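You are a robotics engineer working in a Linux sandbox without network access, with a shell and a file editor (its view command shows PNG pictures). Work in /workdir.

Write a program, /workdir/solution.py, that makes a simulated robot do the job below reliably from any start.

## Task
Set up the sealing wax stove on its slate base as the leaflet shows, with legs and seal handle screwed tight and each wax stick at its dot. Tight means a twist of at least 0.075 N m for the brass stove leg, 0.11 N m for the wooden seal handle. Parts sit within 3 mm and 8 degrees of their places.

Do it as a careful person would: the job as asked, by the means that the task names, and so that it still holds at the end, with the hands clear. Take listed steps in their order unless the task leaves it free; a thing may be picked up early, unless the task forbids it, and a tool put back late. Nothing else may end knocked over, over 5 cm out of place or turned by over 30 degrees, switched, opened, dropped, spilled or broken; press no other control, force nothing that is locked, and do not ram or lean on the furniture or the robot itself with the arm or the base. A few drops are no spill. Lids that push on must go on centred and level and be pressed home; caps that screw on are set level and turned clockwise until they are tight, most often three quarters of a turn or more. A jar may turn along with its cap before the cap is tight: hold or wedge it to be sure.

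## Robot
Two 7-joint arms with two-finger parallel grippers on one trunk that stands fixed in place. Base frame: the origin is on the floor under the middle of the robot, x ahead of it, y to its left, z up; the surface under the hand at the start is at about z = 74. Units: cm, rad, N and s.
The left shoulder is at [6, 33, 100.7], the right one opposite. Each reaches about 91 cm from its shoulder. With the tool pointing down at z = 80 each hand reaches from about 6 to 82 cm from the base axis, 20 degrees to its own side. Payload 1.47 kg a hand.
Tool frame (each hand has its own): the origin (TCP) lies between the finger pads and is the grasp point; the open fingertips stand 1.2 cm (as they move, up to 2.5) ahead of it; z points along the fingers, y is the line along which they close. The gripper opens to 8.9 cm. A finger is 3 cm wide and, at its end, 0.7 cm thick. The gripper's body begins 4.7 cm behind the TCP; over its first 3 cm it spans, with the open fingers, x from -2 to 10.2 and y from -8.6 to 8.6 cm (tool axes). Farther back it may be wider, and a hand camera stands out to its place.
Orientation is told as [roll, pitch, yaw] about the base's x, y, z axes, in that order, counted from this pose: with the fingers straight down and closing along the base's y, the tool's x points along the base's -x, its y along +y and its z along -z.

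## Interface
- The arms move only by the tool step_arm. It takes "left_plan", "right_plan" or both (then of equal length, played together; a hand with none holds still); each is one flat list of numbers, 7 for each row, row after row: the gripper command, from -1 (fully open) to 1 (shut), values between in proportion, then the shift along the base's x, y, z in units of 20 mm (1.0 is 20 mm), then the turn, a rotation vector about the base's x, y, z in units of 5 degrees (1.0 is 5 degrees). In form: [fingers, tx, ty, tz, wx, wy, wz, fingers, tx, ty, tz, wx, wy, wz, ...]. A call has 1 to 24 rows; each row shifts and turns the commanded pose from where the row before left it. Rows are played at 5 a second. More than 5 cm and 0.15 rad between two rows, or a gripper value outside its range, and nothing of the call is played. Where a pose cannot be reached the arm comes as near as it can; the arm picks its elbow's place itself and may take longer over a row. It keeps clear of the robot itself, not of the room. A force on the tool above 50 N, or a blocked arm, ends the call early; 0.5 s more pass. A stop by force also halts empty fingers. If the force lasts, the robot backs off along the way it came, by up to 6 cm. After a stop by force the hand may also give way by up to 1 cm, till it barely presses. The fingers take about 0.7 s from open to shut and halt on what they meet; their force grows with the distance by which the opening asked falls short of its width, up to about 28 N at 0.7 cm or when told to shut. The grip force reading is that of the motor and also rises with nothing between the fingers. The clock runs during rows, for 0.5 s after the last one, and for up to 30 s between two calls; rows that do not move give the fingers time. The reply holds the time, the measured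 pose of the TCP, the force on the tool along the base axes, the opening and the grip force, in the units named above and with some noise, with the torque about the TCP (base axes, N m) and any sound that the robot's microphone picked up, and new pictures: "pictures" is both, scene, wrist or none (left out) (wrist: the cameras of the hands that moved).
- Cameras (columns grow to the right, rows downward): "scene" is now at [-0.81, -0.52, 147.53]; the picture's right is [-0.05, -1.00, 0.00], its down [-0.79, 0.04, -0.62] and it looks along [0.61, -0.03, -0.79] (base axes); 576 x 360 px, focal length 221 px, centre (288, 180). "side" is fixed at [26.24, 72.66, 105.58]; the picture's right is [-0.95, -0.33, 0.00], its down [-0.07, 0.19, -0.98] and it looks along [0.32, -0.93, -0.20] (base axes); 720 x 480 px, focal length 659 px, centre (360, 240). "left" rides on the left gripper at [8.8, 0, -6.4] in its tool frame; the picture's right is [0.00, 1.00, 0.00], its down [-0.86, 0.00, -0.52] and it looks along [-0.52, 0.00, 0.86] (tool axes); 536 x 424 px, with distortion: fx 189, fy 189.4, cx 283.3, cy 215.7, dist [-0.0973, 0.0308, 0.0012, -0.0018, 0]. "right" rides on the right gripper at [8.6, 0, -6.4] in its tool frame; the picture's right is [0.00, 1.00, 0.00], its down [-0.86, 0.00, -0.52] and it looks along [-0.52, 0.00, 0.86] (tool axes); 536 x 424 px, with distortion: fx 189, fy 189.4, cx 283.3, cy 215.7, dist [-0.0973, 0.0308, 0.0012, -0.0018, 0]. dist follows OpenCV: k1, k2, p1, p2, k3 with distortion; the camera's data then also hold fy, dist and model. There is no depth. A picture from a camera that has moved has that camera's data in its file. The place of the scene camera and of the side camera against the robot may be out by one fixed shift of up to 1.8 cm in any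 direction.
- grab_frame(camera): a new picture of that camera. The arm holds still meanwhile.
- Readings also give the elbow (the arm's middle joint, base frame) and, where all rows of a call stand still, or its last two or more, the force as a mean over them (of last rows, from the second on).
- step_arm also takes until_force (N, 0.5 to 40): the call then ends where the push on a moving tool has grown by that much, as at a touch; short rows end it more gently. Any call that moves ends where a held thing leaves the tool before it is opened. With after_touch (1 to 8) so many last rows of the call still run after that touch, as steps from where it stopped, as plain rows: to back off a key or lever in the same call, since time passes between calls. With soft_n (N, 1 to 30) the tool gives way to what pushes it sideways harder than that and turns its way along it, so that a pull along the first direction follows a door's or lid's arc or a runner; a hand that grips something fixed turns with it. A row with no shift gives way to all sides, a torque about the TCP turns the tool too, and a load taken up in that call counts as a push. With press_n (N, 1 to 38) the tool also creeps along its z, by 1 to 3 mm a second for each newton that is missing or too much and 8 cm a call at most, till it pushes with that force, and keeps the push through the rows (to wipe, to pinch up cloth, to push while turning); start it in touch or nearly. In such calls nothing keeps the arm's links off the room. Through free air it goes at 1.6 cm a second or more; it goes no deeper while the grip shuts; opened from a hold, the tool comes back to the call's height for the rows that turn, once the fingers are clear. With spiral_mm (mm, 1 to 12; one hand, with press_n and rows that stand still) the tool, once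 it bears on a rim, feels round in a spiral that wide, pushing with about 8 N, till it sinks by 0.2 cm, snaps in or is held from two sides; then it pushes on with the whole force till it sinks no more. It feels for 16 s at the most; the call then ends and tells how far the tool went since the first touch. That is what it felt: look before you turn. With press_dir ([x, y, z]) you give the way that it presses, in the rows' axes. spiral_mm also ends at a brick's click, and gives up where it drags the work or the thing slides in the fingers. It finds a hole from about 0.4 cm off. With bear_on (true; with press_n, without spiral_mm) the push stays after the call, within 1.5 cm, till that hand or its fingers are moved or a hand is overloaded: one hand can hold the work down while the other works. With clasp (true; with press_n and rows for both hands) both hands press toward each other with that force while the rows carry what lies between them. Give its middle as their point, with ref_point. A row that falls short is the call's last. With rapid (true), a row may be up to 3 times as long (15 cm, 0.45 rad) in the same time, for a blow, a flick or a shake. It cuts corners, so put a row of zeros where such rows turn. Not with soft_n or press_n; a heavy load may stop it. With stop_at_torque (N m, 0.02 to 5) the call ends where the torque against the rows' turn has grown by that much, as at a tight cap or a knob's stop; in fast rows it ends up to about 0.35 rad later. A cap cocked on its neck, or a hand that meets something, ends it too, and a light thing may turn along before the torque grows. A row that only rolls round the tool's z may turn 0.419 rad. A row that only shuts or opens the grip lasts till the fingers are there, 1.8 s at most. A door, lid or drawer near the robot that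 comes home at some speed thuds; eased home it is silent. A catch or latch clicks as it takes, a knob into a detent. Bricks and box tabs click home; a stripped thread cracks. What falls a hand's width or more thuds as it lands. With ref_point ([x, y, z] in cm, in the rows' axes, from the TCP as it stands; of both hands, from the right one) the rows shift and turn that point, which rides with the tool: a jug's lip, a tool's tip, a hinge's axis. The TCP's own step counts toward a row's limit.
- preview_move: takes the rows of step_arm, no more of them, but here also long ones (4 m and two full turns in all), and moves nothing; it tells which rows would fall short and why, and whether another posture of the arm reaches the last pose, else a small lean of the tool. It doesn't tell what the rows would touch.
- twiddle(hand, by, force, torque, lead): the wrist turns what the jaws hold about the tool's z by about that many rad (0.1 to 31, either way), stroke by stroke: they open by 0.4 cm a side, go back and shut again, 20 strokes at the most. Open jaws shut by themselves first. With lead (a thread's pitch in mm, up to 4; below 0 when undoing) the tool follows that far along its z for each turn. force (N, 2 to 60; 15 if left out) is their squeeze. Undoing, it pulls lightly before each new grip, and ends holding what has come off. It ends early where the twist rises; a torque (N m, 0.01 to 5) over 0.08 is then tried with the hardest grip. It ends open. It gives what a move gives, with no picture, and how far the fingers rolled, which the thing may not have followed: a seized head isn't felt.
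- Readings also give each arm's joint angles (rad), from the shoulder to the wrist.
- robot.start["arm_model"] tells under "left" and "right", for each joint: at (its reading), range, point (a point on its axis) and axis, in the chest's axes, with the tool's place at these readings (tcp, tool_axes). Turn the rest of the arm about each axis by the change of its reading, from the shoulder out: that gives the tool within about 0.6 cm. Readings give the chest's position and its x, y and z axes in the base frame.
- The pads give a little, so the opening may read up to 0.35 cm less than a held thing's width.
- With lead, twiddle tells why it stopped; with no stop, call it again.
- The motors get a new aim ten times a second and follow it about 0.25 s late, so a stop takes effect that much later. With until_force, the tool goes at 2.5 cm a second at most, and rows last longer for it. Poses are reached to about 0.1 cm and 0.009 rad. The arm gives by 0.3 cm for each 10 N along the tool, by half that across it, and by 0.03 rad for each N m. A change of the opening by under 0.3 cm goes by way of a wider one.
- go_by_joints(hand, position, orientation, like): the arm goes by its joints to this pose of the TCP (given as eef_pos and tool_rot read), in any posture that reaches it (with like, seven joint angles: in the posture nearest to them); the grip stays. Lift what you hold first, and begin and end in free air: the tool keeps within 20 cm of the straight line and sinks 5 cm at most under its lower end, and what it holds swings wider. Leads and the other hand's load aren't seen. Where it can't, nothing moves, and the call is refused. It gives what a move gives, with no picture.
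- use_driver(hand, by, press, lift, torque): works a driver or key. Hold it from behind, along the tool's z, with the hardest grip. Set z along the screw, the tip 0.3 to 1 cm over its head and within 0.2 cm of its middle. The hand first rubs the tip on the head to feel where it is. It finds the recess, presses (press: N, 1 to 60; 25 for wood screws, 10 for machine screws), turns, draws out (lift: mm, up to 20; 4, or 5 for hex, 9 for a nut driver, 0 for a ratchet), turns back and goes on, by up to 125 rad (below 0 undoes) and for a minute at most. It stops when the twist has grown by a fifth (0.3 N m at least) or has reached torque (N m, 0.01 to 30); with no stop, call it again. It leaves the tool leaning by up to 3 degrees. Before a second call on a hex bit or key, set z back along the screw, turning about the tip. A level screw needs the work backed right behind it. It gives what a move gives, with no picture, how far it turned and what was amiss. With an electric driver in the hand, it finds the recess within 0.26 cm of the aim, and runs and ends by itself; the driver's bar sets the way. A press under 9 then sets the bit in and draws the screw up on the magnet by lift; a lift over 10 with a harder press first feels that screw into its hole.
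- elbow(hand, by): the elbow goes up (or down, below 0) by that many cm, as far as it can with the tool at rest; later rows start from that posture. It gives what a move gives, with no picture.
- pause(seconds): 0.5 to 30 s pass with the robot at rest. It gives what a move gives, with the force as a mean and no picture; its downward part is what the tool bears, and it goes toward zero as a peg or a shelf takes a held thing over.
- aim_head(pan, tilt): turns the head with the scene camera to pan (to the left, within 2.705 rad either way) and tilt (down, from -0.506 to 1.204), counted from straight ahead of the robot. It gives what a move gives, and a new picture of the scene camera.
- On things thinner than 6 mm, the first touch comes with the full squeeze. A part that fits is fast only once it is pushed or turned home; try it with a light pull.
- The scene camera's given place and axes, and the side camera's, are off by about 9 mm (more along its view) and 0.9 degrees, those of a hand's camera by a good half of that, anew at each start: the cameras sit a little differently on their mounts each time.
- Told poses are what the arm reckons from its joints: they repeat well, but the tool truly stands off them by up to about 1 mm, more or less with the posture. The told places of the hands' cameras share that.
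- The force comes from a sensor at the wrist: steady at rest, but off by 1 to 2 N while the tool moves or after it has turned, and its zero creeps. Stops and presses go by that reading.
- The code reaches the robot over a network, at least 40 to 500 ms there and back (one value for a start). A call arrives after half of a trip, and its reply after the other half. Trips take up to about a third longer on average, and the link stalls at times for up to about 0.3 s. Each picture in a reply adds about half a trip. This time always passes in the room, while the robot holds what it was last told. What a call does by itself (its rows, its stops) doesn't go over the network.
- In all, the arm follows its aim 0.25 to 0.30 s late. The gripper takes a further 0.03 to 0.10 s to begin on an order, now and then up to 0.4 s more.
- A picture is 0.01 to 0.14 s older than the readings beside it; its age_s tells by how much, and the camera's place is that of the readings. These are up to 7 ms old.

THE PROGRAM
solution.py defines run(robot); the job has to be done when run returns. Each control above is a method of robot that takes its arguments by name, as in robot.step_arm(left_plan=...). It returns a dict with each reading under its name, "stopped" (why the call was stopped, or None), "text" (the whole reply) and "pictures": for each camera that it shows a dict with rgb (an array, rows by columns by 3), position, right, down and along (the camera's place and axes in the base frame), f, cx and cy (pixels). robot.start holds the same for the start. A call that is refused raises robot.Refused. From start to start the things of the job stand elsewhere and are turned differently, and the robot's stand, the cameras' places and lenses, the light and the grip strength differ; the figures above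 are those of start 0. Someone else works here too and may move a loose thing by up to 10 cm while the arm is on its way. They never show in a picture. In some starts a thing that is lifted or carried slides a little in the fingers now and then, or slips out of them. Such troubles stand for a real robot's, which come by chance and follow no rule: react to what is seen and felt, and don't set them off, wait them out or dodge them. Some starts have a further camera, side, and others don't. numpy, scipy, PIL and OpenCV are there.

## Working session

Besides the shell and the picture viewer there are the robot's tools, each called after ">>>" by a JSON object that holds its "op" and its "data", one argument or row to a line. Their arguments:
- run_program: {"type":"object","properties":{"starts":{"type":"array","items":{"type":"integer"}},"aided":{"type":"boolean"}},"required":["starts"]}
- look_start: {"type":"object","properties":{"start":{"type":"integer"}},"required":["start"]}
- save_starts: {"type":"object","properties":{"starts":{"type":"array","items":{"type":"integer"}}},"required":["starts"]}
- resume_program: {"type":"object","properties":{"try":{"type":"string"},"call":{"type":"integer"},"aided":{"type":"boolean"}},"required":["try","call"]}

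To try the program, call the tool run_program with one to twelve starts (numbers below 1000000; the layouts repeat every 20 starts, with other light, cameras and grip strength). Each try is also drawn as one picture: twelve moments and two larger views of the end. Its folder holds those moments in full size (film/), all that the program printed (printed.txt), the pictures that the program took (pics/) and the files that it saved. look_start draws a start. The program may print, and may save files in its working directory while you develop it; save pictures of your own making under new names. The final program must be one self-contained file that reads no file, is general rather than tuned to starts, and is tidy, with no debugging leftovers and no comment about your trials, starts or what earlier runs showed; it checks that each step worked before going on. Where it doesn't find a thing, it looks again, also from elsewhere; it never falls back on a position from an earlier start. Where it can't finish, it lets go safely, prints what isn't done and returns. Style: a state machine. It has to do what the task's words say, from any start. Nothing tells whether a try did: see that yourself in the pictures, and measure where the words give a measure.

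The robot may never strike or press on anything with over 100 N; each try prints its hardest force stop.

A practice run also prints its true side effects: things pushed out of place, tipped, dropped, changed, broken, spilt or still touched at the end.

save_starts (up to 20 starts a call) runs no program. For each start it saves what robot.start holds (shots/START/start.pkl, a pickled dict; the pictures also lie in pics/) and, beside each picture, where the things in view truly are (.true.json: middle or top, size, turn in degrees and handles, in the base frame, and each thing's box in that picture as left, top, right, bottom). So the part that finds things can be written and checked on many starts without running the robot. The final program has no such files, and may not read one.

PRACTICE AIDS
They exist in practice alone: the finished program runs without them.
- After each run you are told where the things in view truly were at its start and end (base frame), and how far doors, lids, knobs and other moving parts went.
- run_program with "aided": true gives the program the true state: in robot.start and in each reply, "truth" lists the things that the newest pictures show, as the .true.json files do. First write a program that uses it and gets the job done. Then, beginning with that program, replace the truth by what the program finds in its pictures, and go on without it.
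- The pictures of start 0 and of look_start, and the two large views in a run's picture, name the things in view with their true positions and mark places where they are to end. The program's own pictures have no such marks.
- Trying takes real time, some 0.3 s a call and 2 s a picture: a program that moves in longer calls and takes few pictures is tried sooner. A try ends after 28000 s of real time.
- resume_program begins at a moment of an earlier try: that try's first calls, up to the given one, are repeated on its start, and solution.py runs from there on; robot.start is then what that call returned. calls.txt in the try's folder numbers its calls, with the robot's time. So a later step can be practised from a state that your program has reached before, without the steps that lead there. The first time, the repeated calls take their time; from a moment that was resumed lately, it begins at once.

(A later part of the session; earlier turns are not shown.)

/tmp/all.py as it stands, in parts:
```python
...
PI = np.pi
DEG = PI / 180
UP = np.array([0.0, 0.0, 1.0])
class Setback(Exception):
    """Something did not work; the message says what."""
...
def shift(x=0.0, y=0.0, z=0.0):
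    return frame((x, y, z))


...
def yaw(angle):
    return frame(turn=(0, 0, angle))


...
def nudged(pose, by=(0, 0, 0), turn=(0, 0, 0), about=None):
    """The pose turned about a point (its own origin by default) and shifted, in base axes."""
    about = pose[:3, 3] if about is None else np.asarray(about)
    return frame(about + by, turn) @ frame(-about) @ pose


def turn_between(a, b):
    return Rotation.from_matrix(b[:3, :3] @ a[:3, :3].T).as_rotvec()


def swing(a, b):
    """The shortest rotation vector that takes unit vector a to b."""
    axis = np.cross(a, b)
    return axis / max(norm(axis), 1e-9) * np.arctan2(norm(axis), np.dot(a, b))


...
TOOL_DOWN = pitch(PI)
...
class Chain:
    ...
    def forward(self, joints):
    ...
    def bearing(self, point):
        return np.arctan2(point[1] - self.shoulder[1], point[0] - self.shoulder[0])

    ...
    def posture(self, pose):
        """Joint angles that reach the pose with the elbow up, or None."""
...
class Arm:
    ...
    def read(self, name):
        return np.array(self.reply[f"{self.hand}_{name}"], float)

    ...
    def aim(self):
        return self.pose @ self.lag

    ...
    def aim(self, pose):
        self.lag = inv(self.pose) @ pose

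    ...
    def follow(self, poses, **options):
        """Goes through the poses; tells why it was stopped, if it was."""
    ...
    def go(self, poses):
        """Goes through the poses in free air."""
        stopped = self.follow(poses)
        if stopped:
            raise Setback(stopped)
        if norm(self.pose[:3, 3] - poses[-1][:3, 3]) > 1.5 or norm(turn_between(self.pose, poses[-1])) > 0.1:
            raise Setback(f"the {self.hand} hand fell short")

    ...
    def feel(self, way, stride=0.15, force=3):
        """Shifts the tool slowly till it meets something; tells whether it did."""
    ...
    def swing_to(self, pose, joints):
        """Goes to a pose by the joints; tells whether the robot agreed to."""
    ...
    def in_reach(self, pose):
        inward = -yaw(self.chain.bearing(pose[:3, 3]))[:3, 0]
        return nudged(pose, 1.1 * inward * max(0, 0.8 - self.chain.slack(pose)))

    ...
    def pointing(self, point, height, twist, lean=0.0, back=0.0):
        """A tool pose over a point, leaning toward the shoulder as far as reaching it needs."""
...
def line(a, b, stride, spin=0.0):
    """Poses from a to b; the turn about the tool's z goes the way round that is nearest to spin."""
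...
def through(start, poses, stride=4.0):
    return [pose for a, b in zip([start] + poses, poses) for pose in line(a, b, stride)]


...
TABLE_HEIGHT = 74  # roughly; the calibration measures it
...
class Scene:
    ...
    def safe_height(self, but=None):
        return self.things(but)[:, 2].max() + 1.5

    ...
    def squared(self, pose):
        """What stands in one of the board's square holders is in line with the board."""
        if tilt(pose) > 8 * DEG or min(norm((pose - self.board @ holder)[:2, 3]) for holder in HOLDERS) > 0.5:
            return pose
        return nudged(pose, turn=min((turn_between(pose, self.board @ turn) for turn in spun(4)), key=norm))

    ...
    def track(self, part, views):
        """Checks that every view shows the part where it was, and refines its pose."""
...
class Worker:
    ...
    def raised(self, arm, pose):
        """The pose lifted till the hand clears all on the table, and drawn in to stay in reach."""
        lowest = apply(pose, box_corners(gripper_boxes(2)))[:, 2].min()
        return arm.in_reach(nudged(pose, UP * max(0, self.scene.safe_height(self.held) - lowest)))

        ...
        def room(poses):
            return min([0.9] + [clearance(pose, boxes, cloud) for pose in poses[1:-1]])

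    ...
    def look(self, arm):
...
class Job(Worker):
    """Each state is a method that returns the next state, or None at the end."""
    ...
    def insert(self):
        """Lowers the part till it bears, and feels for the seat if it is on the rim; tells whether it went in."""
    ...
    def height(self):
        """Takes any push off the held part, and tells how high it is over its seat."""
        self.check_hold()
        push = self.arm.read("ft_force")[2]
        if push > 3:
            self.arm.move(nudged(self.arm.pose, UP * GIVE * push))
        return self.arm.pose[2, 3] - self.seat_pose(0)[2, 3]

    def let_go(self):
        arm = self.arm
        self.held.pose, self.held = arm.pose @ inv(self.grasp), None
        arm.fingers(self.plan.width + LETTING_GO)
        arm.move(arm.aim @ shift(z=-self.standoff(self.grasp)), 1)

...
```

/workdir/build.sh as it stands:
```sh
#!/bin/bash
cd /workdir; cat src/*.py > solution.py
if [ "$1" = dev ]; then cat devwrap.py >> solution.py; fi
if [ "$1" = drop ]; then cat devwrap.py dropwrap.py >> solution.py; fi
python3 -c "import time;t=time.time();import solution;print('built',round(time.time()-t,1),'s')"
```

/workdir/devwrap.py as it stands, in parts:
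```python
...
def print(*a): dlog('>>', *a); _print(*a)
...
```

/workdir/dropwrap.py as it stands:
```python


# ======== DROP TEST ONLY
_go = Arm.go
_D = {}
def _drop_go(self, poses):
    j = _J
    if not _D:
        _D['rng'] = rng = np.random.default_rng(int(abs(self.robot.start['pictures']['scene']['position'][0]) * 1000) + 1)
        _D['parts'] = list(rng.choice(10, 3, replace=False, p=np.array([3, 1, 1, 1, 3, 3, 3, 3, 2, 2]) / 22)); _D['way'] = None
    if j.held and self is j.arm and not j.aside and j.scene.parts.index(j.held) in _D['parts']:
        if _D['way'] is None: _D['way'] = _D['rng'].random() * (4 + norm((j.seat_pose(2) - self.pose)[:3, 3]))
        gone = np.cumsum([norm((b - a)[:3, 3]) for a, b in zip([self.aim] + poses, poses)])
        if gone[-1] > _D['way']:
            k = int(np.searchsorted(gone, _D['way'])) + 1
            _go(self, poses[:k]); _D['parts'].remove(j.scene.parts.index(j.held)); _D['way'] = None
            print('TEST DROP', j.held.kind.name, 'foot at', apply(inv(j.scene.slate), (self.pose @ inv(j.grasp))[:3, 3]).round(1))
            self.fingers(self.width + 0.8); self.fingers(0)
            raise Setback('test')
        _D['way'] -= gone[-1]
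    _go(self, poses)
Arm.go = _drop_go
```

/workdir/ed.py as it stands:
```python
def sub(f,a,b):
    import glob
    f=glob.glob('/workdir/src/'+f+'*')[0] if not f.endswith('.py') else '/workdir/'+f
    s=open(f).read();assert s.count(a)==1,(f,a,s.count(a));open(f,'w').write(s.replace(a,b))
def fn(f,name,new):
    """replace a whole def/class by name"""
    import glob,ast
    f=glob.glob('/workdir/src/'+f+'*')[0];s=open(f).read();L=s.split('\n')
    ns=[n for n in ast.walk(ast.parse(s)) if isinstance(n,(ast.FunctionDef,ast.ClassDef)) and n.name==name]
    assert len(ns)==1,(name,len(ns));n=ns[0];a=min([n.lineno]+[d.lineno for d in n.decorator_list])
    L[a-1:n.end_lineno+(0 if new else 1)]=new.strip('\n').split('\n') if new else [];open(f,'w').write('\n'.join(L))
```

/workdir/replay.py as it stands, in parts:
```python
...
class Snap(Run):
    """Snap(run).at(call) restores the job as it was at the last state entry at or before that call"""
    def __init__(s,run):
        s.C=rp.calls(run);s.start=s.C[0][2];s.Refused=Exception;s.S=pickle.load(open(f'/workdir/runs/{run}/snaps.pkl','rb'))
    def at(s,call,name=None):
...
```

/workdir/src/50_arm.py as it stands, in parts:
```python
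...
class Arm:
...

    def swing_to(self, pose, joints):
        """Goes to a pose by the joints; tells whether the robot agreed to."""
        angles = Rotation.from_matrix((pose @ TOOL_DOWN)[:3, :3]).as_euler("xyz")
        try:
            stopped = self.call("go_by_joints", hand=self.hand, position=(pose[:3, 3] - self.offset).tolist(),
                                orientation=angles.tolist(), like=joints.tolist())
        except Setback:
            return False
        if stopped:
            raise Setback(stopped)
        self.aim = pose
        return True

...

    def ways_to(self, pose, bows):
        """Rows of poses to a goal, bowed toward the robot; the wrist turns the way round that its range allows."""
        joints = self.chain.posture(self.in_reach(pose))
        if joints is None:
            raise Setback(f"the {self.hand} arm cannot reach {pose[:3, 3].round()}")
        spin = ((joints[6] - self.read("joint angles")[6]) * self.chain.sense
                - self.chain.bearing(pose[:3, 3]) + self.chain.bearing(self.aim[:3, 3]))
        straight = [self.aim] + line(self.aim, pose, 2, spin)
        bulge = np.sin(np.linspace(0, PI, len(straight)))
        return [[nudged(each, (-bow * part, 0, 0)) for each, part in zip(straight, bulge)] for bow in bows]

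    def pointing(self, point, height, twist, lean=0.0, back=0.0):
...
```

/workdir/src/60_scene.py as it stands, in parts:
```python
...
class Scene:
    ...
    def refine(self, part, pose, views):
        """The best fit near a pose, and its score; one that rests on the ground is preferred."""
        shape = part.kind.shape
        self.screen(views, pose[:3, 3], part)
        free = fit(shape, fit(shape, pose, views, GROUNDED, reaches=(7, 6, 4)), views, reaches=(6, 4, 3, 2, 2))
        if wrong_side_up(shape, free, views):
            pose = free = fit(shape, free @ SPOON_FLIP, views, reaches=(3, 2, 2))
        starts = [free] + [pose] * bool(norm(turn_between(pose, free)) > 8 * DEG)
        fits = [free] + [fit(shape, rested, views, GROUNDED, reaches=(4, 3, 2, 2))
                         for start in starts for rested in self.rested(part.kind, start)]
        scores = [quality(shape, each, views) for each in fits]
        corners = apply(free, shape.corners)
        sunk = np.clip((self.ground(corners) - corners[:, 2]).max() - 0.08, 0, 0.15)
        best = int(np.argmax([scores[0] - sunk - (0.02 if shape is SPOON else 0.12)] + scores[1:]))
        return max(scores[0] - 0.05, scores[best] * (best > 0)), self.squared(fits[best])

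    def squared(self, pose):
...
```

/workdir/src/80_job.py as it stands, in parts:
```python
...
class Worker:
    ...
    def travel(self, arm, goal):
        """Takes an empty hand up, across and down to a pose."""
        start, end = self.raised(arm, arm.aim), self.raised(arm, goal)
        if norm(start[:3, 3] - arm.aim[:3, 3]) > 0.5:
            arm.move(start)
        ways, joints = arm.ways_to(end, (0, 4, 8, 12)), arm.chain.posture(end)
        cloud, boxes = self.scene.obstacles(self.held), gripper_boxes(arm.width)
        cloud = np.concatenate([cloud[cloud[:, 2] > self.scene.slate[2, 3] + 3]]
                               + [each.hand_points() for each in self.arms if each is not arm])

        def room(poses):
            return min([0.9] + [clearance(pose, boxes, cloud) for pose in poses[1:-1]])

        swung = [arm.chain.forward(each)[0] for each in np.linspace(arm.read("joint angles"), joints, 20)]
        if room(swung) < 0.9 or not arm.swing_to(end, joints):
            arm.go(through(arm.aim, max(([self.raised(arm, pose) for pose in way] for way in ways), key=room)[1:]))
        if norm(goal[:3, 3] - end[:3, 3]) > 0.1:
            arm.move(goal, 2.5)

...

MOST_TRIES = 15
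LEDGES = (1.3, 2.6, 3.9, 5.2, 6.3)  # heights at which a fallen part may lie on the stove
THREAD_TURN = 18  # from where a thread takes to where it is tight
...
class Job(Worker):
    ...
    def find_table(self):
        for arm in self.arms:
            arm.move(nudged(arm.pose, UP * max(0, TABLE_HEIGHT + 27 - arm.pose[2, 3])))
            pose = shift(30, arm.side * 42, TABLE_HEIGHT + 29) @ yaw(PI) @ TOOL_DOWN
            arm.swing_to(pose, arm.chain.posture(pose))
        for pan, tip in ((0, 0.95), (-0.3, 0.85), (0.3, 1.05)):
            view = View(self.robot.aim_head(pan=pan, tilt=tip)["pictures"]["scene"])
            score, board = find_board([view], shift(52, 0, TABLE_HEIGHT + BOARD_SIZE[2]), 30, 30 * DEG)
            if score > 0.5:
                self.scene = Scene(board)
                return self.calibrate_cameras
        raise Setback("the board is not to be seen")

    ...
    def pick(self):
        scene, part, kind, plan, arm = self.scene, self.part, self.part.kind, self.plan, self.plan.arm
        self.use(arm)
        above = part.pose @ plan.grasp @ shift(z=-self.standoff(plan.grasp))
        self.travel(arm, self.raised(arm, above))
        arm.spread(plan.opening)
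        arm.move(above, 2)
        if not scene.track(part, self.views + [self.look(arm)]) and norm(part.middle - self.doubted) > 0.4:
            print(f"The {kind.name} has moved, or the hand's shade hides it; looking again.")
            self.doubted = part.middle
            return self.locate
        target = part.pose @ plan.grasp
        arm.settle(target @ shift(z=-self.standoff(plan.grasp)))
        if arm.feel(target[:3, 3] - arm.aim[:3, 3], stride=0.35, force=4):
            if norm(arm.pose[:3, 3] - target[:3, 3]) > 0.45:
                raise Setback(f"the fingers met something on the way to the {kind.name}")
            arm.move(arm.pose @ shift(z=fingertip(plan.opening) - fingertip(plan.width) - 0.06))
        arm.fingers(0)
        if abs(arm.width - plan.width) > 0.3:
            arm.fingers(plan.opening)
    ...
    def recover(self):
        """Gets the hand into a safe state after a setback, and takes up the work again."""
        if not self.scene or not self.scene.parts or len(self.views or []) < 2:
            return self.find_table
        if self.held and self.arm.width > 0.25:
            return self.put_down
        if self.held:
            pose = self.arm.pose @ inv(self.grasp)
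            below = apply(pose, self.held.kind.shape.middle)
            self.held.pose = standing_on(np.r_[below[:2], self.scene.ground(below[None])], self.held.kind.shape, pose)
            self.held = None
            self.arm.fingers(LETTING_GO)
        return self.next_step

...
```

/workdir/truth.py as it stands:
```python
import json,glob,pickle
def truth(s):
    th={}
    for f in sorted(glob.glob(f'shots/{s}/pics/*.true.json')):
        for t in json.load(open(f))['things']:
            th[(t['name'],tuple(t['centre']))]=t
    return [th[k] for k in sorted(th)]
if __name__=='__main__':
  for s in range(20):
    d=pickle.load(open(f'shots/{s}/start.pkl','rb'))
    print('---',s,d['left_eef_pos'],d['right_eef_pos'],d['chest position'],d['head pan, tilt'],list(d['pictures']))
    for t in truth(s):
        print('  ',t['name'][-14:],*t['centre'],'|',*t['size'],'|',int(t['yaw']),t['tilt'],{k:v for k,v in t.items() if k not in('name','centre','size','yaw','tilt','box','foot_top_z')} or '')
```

```bash
cd /workdir && cat > /tmp/e.py <<'E'
import sys;sys.path.insert(0,'/workdir')
from ed import *
sub('50','''        spin = ((joints[6] - self.read("joint angles")[6]) * self.chain.sense
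                - self.chain.bearing(pose[:3, 3]) + self.chain.bearing(self.aim[:3, 3]))
        straight = [self.aim] + line(self.aim, pose, 2, spin)
        bulge = np.sin(np.linspace(0, PI, len(straight)))
        return [[nudged(each, (-bow * part, 0, 0)) for each, part in zip(straight, bulge)] for bow in bows]
''','''        change = joints - self.read("joint angles")
        spin = change[6] * self.chain.sense - self.chain.bearing(pose[:3, 3]) + self.chain.bearing(self.aim[:3, 3])
        way = [self.aim] + line(self.aim, pose, 2, spin)
        bulge = np.sin(np.linspace(0, PI, len(way)))
        if abs(change[4]) > 1.2:  # with the tool hanging down halfway, the forearm does not wind up
            way = [nudged(each, turn=part * swing(each[:3, 2], -UP)) for each, part in zip(way, bulge)]
        return [[nudged(each, (-bow * part, 0, 0)) for each, part in zip(way, bulge)] for bow in bows]

    def unwind(self, height):
        """Frees a wrist that has run to the end of its range, with the tool at this height."""
        if max(abs(self.read("joint angles")[[4, 6]]) - (2.3, 3.0)) > 0:
            self.follow(line(self.aim, nudged(self.aim, UP * max(0, height - self.aim[2, 3])), 3))
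            pose = self.pointing(self.pose[:3, 3], 0, 0)
            self.swing_to(pose, self.posture_for(pose))
''')
sub('50','''        joints = self.chain.posture(self.in_reach(pose))
        if joints is None:
            raise Setback(f"the {self.hand} arm cannot reach {pose[:3, 3].round()}")
        change = joints - self.read("joint angles")
''','''        change = self.posture_for(self.in_reach(pose)) - self.read("joint angles")
''')
sub('50','''    def ways_to(self''','''    def posture_for(self, pose):
        joints = self.chain.posture(pose)
        if joints is None:
            raise Setback(f"the {self.hand} arm cannot reach {pose[:3, 3].round()}")
        return joints

    def ways_to(self''')
sub('80','arm.ways_to(end, (0, 4, 8, 12)), arm.chain.posture(end)','arm.ways_to(end, (0, 4, 8, 12)), arm.posture_for(end)')
sub('80','arm.swing_to(pose, arm.chain.posture(pose))','arm.swing_to(pose, arm.posture_for(pose))')
sub('80','''            return self.find_table
        if self.held and''','''            return self.find_table
        self.arm.unwind(self.scene.safe_height(self.held) + 12)
        if self.held and''')
sub('80','''        if not scene.track(part, self.views + [self.look(arm)]) and norm(part.middle - self.doubted) > 0.4:
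            print(f"The {kind.name} has moved, or the hand's shade hides it; looking again.")
            self.doubted = part.middle
            return self.locate
''','''        planned = part.pose
        if not scene.track(part, self.views + [self.look(arm)]) or norm(turn_between(planned, part.pose)) > 12 * DEG:
            part.pose = planned
            if norm(part.middle - self.doubted) > 0.4:
                print(f"The {kind.name} has moved, or the hand's shade hides it; looking again.")
                self.doubted = part.middle
                return self.locate
''')
sub('60','''        return max(scores[0] - 0.05, scores[best] * (best > 0)), self.squared(fits[best])
''','''        found = self.squared(fits[best])
        if shape.turned:  # a round part keeps the spin about its axis that it was given
            found = nudged(pose, (found - pose)[:3, 3], swing(pose[:3, 2], found[:3, 2]))
        return max(scores[0] - 0.05, scores[best] * (best > 0)), found
''')
fn('80','finish','''    def lower_here(self):
        """Lowers what the hand holds till it bears, and lets go."""
        self.arm.feel(-UP * (self.arm.pose[2, 3] - TABLE_HEIGHT), stride=0.35)
        self.let_go()

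    def finish(self):
        """Lets go of what is still held, takes the hands away and reports."""
        for release in (self.put_down, self.lower_here):
            if self.held:
                attempt(release)
        for arm in self.arms if self.scene else []:
            attempt(self.park, arm)
        if not self.scene or not self.scene.parts:
            print("Not done: the whole stove.")
        elif all(part.done for part in self.scene.parts):
            print("The stove is set up.")
        else:
            print(f"Not done: {', '.join(part.kind.name for part in self.scene.parts if not part.done)}.")
''')
fn('80','run','''def attempt(step, *arguments):
    """Carries out a step; gives whether it worked, and what it returned."""
    try:
        return True, step(*arguments)
    except (Setback, ValueError, IndexError, cv2.error) as setback:
        print(f"Setback: {setback}.")
        return False, None


def run(robot):
    job = Job(robot)
    state = job.find_table
    while state:
        worked, state = attempt(state)
        if not worked:
            job.setbacks += 1
            state = job.recover if job.setbacks < MOST_SETBACKS else job.finish
''')
sub('80','MOST_TRIES = 15\n','MOST_TRIES, MOST_SETBACKS = 15, 30  # for one part, and for the whole job\n')
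E
python3 /tmp/e.py; tail -45 src/80*; cat > /tmp/a.py <<'E'
import sys;sys.path.insert(0,'/workdir')
from replay import *
R=Snap('015_start29');j=R.at(357,'set_aside');a=j.arm
for p in a.ways_to(nudged(j.plan.goal,UP*2.5)@j.grasp,(0,))[0][::3]: print(a.chain.posture(nudged(p,UP*4)))
E
python3 /tmp/a.py
```

```text
        if self.held:
            pose = self.arm.pose @ inv(self.grasp)
            below = apply(pose, self.held.kind.shape.middle)
            self.held.pose = standing_on(np.r_[below[:2], self.scene.ground(below[None])], self.held.kind.shape, pose)
            self.held = None
            self.arm.fingers(LETTING_GO)
        return self.next_step

    def lower_here(self):
        """Lowers what the hand holds till it bears, and lets go."""
        self.arm.feel(-UP * (self.arm.pose[2, 3] - TABLE_HEIGHT), stride=0.35)
        self.let_go()

    def finish(self):
        """Lets go of what is still held, takes the hands away and reports."""
        for release in (self.put_down, self.lower_here):
            if self.held:
                attempt(release)
        for arm in self.arms if self.scene else []:
            attempt(self.park, arm)
        if not self.scene or not self.scene.parts:
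            print("Not done: the whole stove.")
        elif all(part.done for part in self.scene.parts):
            print("The stove is set up.")
        else:
            print(f"Not done: {', '.join(part.kind.name for part in self.scene.parts if not part.done)}.")


def attempt(step, *arguments):
    """Carries out a step; gives whether it worked, and what it returned."""
    try:
        return True, step(*arguments)
    except (Setback, ValueError, IndexError, cv2.error) as setback:
        print(f"Setback: {setback}.")
        return False, None


def run(robot):
    job = Job(robot)
    state = job.find_table
    while state:
        worked, state = attempt(state)
        if not worked:
            job.setbacks += 1
            state = job.recover if job.setbacks < MOST_SETBACKS else job.finish
[ 0.69 -0.29  0.    2.87 -1.32  0.76 -0.81]
[ 0.46 -0.39  0.    2.91 -1.01  0.47 -1.7 ]
[ 0.39 -0.41  0.    2.9  -0.47  0.44 -2.68]
[ 0.35 -0.37  0.    2.82 -0.14  0.56  2.85]
[ 0.32 -0.33  0.    2.74 -0.03  0.68  2.3 ]
[ 0.31 -0.31  0.    2.69 -0.    0.75  1.83]
[ 0.29 -0.32  0.    2.69  0.    0.76  1.39]
[ 0.28 -0.36  0.    2.73  0.02  0.72  0.93]
[ 0.25 -0.43  0.    2.81  0.11  0.62  0.41]
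[ 0.2  -0.51  0.    2.89  0.36  0.52 -0.27]
[ 0.13 -0.55  0.    2.94  0.83  0.51 -1.17]
[-0.08 -0.5   0.    2.93  1.22  0.75 -2.09]
```

```bash
cd /workdir && cat > /tmp/e.py <<'E'
import sys;sys.path.insert(0,'/workdir')
from ed import *
fn('50','ways_to','''    def swung(self, pose):
        """The poses that the tool passes when the joints go evenly to a pose."""
        now, then = self.read("joint angles"), self.posture_for(self.in_reach(pose))
        count = int(max(norm((pose - self.aim)[:3, 3]) / 2, abs(then - now)[4:].max() / 0.13)) + 2
        return [self.aim] + [self.chain.forward(joints)[0] for joints in np.linspace(now, then, count)[1:-1]] + [pose]

    def ways_to(self, pose, bows):
        """Rows of poses to a goal, straight or bowed toward the robot; the wrist turns as its joints allow."""
        swung = self.swung(pose)
        offsets = np.linspace(self.aim, pose, len(swung))[:, :3, 3] - np.array(swung)[:, :3, 3]
        bulge = np.outer(np.sin(np.linspace(0, PI, len(swung))), (-1, 0, 0))
        return [[nudged(each, by) for each, by in zip(swung, offsets + bow * bulge)] for bow in bows]
''')
sub('80','''        ways, joints = arm.ways_to(end, (0, 4, 8, 12)), arm.posture_for(end)
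''','')
sub('80','''        swung = [arm.chain.forward(each)[0] for each in np.linspace(arm.read("joint angles"), joints, 20)]
        if room(swung) < 0.9 or not arm.swing_to(end, joints):
            arm.go(through(arm.aim, max(([self.raised(arm, pose) for pose in way] for way in ways), key=room)[1:]))
''','''        if room(arm.swung(end)) < 0.9 or not arm.swing_to(end):
            ways = [[self.raised(arm, pose) for pose in way] for way in arm.ways_to(end, (0, 4, 8, 12))]
            arm.go(through(arm.aim, max(ways, key=room)[1:]))
''')
sub('80','''            pose = shift(30, arm.side * 42, TABLE_HEIGHT + 29) @ yaw(PI) @ TOOL_DOWN
            arm.swing_to(pose, arm.posture_for(pose))
''','''            arm.swing_to(shift(30, arm.side * 42, TABLE_HEIGHT + 29) @ yaw(PI) @ TOOL_DOWN)
''')
sub('50','''            pose = self.pointing(self.pose[:3, 3], 0, 0)
            self.swing_to(pose, self.posture_for(pose))
''','''            self.swing_to(self.pointing(self.pose[:3, 3], 0, 0))
''')
sub('50','''    def swing_to(self, pose, joints):
        """Goes to a pose by the joints; tells whether the robot agreed to."""
''','''    def swing_to(self, pose):
        """Goes to a pose by the joints; tells whether the robot agreed to."""
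        joints = self.posture_for(pose)
''')
E
python3 /tmp/e.py; python3 /tmp/a.py; ./build.sh dev; (timeout 500 python3 mock.py 3 2 5 2>&1 | tail -3) & timeout 500 python3 mock.py 8 2>&1 | tail -3; wait; grep -c . runs/015_start48/log.txt; grep -v "plan None" runs/015_start48/log.txt | grep -A45 "TEST DROP melting" | cut -c1-150
```

```text
[ 0.69 -0.29  0.    2.87 -1.32  0.76 -0.81]
[ 0.67 -0.21  0.    2.72 -0.89  0.87 -1.03]
[ 0.58 -0.15  0.    2.59 -0.55  0.96 -1.2 ]
[ 0.44 -0.12  0.    2.5  -0.26  1.01 -1.35]
[ 0.29 -0.14  0.    2.48  0.01  1.02 -1.49]
[ 0.14 -0.19  0.    2.54  0.29  0.99 -1.63]
[ 0.01 -0.27  0.    2.65  0.6   0.92 -1.79]
[-0.07 -0.4   0.    2.81  0.95  0.83 -1.97]
built 0.4 s
['8'] sim 768s real 56s bad [] 
    6x MOCK HIT things left -0.03 
['3', '2', '5'] sim 898s real 61s bad [] 
    2x >> Setback: the held thing left the tool.
306
>> TEST DROP melting spoon foot at [-14.2  -2.    5.7]
>> Setback: test.
[206] t=607 cpu=54 recover melting spoon
[207] t=609 cpu=54 locate melting spoon
    search melting spoon True [0.47 0.8 ] at [55.23  4.87 76.5 ] tilt 124.5 err [-0.37  0.27  0.5 ] true tilt 54 dyaw 0.4
[213] t=618 cpu=55 choose_move melting spoon
    plan left cost 4.76 tcp [ 1.03 -1.79  0.17] lean 90 slant 40 open 5.1 twist 0.3>1.3 0.1s
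[213] t=618 cpu=58 pick melting spoon
    track melting spoon False [0.47 0.8  0.48] at [55.23  4.87 76.5 ] tilt 124.5 err [-0.37  0.27  0.5 ] true tilt 54 dyaw 0.4
>> The melting spoon has moved, or the hand's shade hides it; looking again.
[216] t=626 cpu=59 locate melting spoon
    search melting spoon True [0.5  0.77] at [55.26  4.88 76.52] tilt 127.2 err [-0.34  0.28  0.52] true tilt 54 dyaw 0.6
[222] t=636 cpu=60 choose_move melting spoon
    plan left cost 5.04 tcp [ 1.03 -1.79  0.17] lean 90 slant 42 open 5.1 twist 0.3>1.4 0.1s
[222] t=636 cpu=63 pick melting spoon
    track melting spoon False [0.5  0.77 0.6 ] at [55.26  4.88 76.52] tilt 127.2 err [-0.34  0.28  0.52] true tilt 54 dyaw 0.6
[229] t=652 cpu=63 set_aside melting spoon
    SIDE VIEW True
    hold: vs plan [ 0.24 -0.15 -0.17] [ 2.29 12.74 -9.04] at [55.67 16.19 80.83] tilt 32.1 err [-0.23  0.09 -0.37] true tilt 147 dyaw -3.4 slate [67.5
[244] t=679 cpu=65 locate melting spoon
    search melting spoon True [0.94 0.93] at [55.31 16.38 75.93] tilt 167.6 err [ 0.01 -0.02  0.03] true tilt 169 dyaw -0.7
[250] t=688 cpu=66 choose_move melting spoon
    plan left cost 5.98 tcp [-6.92 -0.64 -1.22] lean 159 slant 14 open 2.4 twist 2.8>1.5 0.5s
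[250] t=688 cpu=77 pick melting spoon
    track melting spoon True [0.91 0.87 0.89] at [55.35 16.34 75.99] tilt 169.9 err [ 0.05 -0.06  0.09] true tilt 169 dyaw -0.5
[257] t=712 cpu=77 set_aside melting spoon
    SIDE VIEW True
    hold: vs plan [-0.14 -0.02  0.11] [-0.05 -1.3  -0.54] at [54.41 18.07 83.29] tilt 100.6 err [ 0.11 -0.23  0.09] true tilt 101 dyaw 1.8 slate [67.5
[272] t=736 cpu=78 locate melting spoon
    search melting spoon False [0.04 0.04] at [54.37 18.08 80.89] tilt 102.0 err [-4.23 -3.02  4.99] true tilt 169 dyaw -1.7
    search melting spoon True [0.93 0.96] at [58.58 21.04 76.08] tilt 168.1 err [-0.02 -0.06  0.18] true tilt 169 dyaw -0.1
[278] t=748 cpu=80 choose_move melting spoon
    plan left cost 5.01 tcp [-3.66 -0.56 -0.91] lean 119 slant 61 open 2.4 twist -1.6>-1.7 0.2s
[278] t=748 cpu=83 pick melting spoon
    track melting spoon True [0.92 0.75 0.83] at [58.58 20.98 75.99] tilt 167.5 err [-0.02 -0.12  0.09] true tilt 169 dyaw -0.4
[285] t=765 cpu=84 set_aside melting spoon
    SIDE VIEW True
    hold: vs plan [-0.05 -0.06  0.04] [-0.    0.   -1.34] at [55.37 19.75 82.93] tilt 67.5 err [ 0.07 -0.15  0.13] true tilt 68 dyaw -1.7 slate [67.57
[304] t=796 cpu=85 locate melting spoon
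     #306 go_by_joints heard: thud
    search melting spoon False [0.04 0.03] at [55.43 19.81 80.51] tilt 67.5 err [-9.27 -3.79  4.81] true tilt 5 dyaw -9.6
    search melting spoon True [0.86 0.96] at [64.77 23.48 75.76] tilt 5.0 err [ 0.07 -0.12  0.06] true tilt 5 dyaw -0.2
[310] t=809 cpu=87 locate melting spoon
    search melting spoon True [0.96 0.95] at [64.76 23.46 75.75] tilt 5.0 err [ 0.06 -0.14  0.05] true tilt 5 dyaw -0.3
[314] t=816 cpu=89 choose_move melting spoon
    plan left cost 0.37 tcp [-5.    0.    3.11] lean 0 slant 5 open 2.4 twist 0.3>-1.9 0.4s
```

```bash
cd /workdir && grep -B7 -A3 -m1 "MOCK HIT" /tmp/mock8/log.txt | cut -c1-170; grep -n "MOCK HIT" mock.py
```

```text
    search stove leg True [0.94 0.96] at [70.7  25.51 78.  ] tilt 0.0 err [ 0.    0.01 -0.  ] true tilt 0
[105] t=298 cpu=28 choose_move stove leg
    plan left cost 0.01 tcp [-0.  -0.   5.5] lean 0 slant 0 open 2.8 twist 1.5>1.4 0.1s
[105] t=298 cpu=28 pick stove leg
    track stove leg True [0.93 0.97 0.95] at [70.7  25.5  77.99] tilt 0.0 err [-0.   -0.   -0.01] true tilt 0
[116] t=313 cpu=29 seat stove leg
    hold: vs plan [ 0.04 -0.    0.  ] [ 0.  0. -0.] at [64.77  7.51 82.5 ] tilt 0.0 err [-0.02 -0.04 -0.01] true tilt 0 slate [67.68  3.02 77.17]
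MOCK HIT things left -0.03 [64.74  7.57 84.14]
MOCK HIT things left -0.03 [64.74  7.57 83.85]
MOCK HIT things left -0.03 [64.74  7.57 83.56]
MOCK HIT things left -0.03 [64.74  7.57 83.27]
55:        if g<-.03: dev.dlog('MOCK HIT things',h,round(g,2),T[:3,3])
56:        if (c[:,2]<sc.ground(c)-.03).any(): dev.dlog('MOCK HIT ground',h)
57:        if clearance(T,B,apply(s.T[o],np.concatenate([box_points(b,5) for b in gripper_boxes(s.w[o])])))<1: dev.dlog('MOCK HIT other hand',h,T[:3,3],s.T[o][:3,3])
```

```bash
cd /workdir; ./build.sh drop
```

```text
built 0.5 s
```

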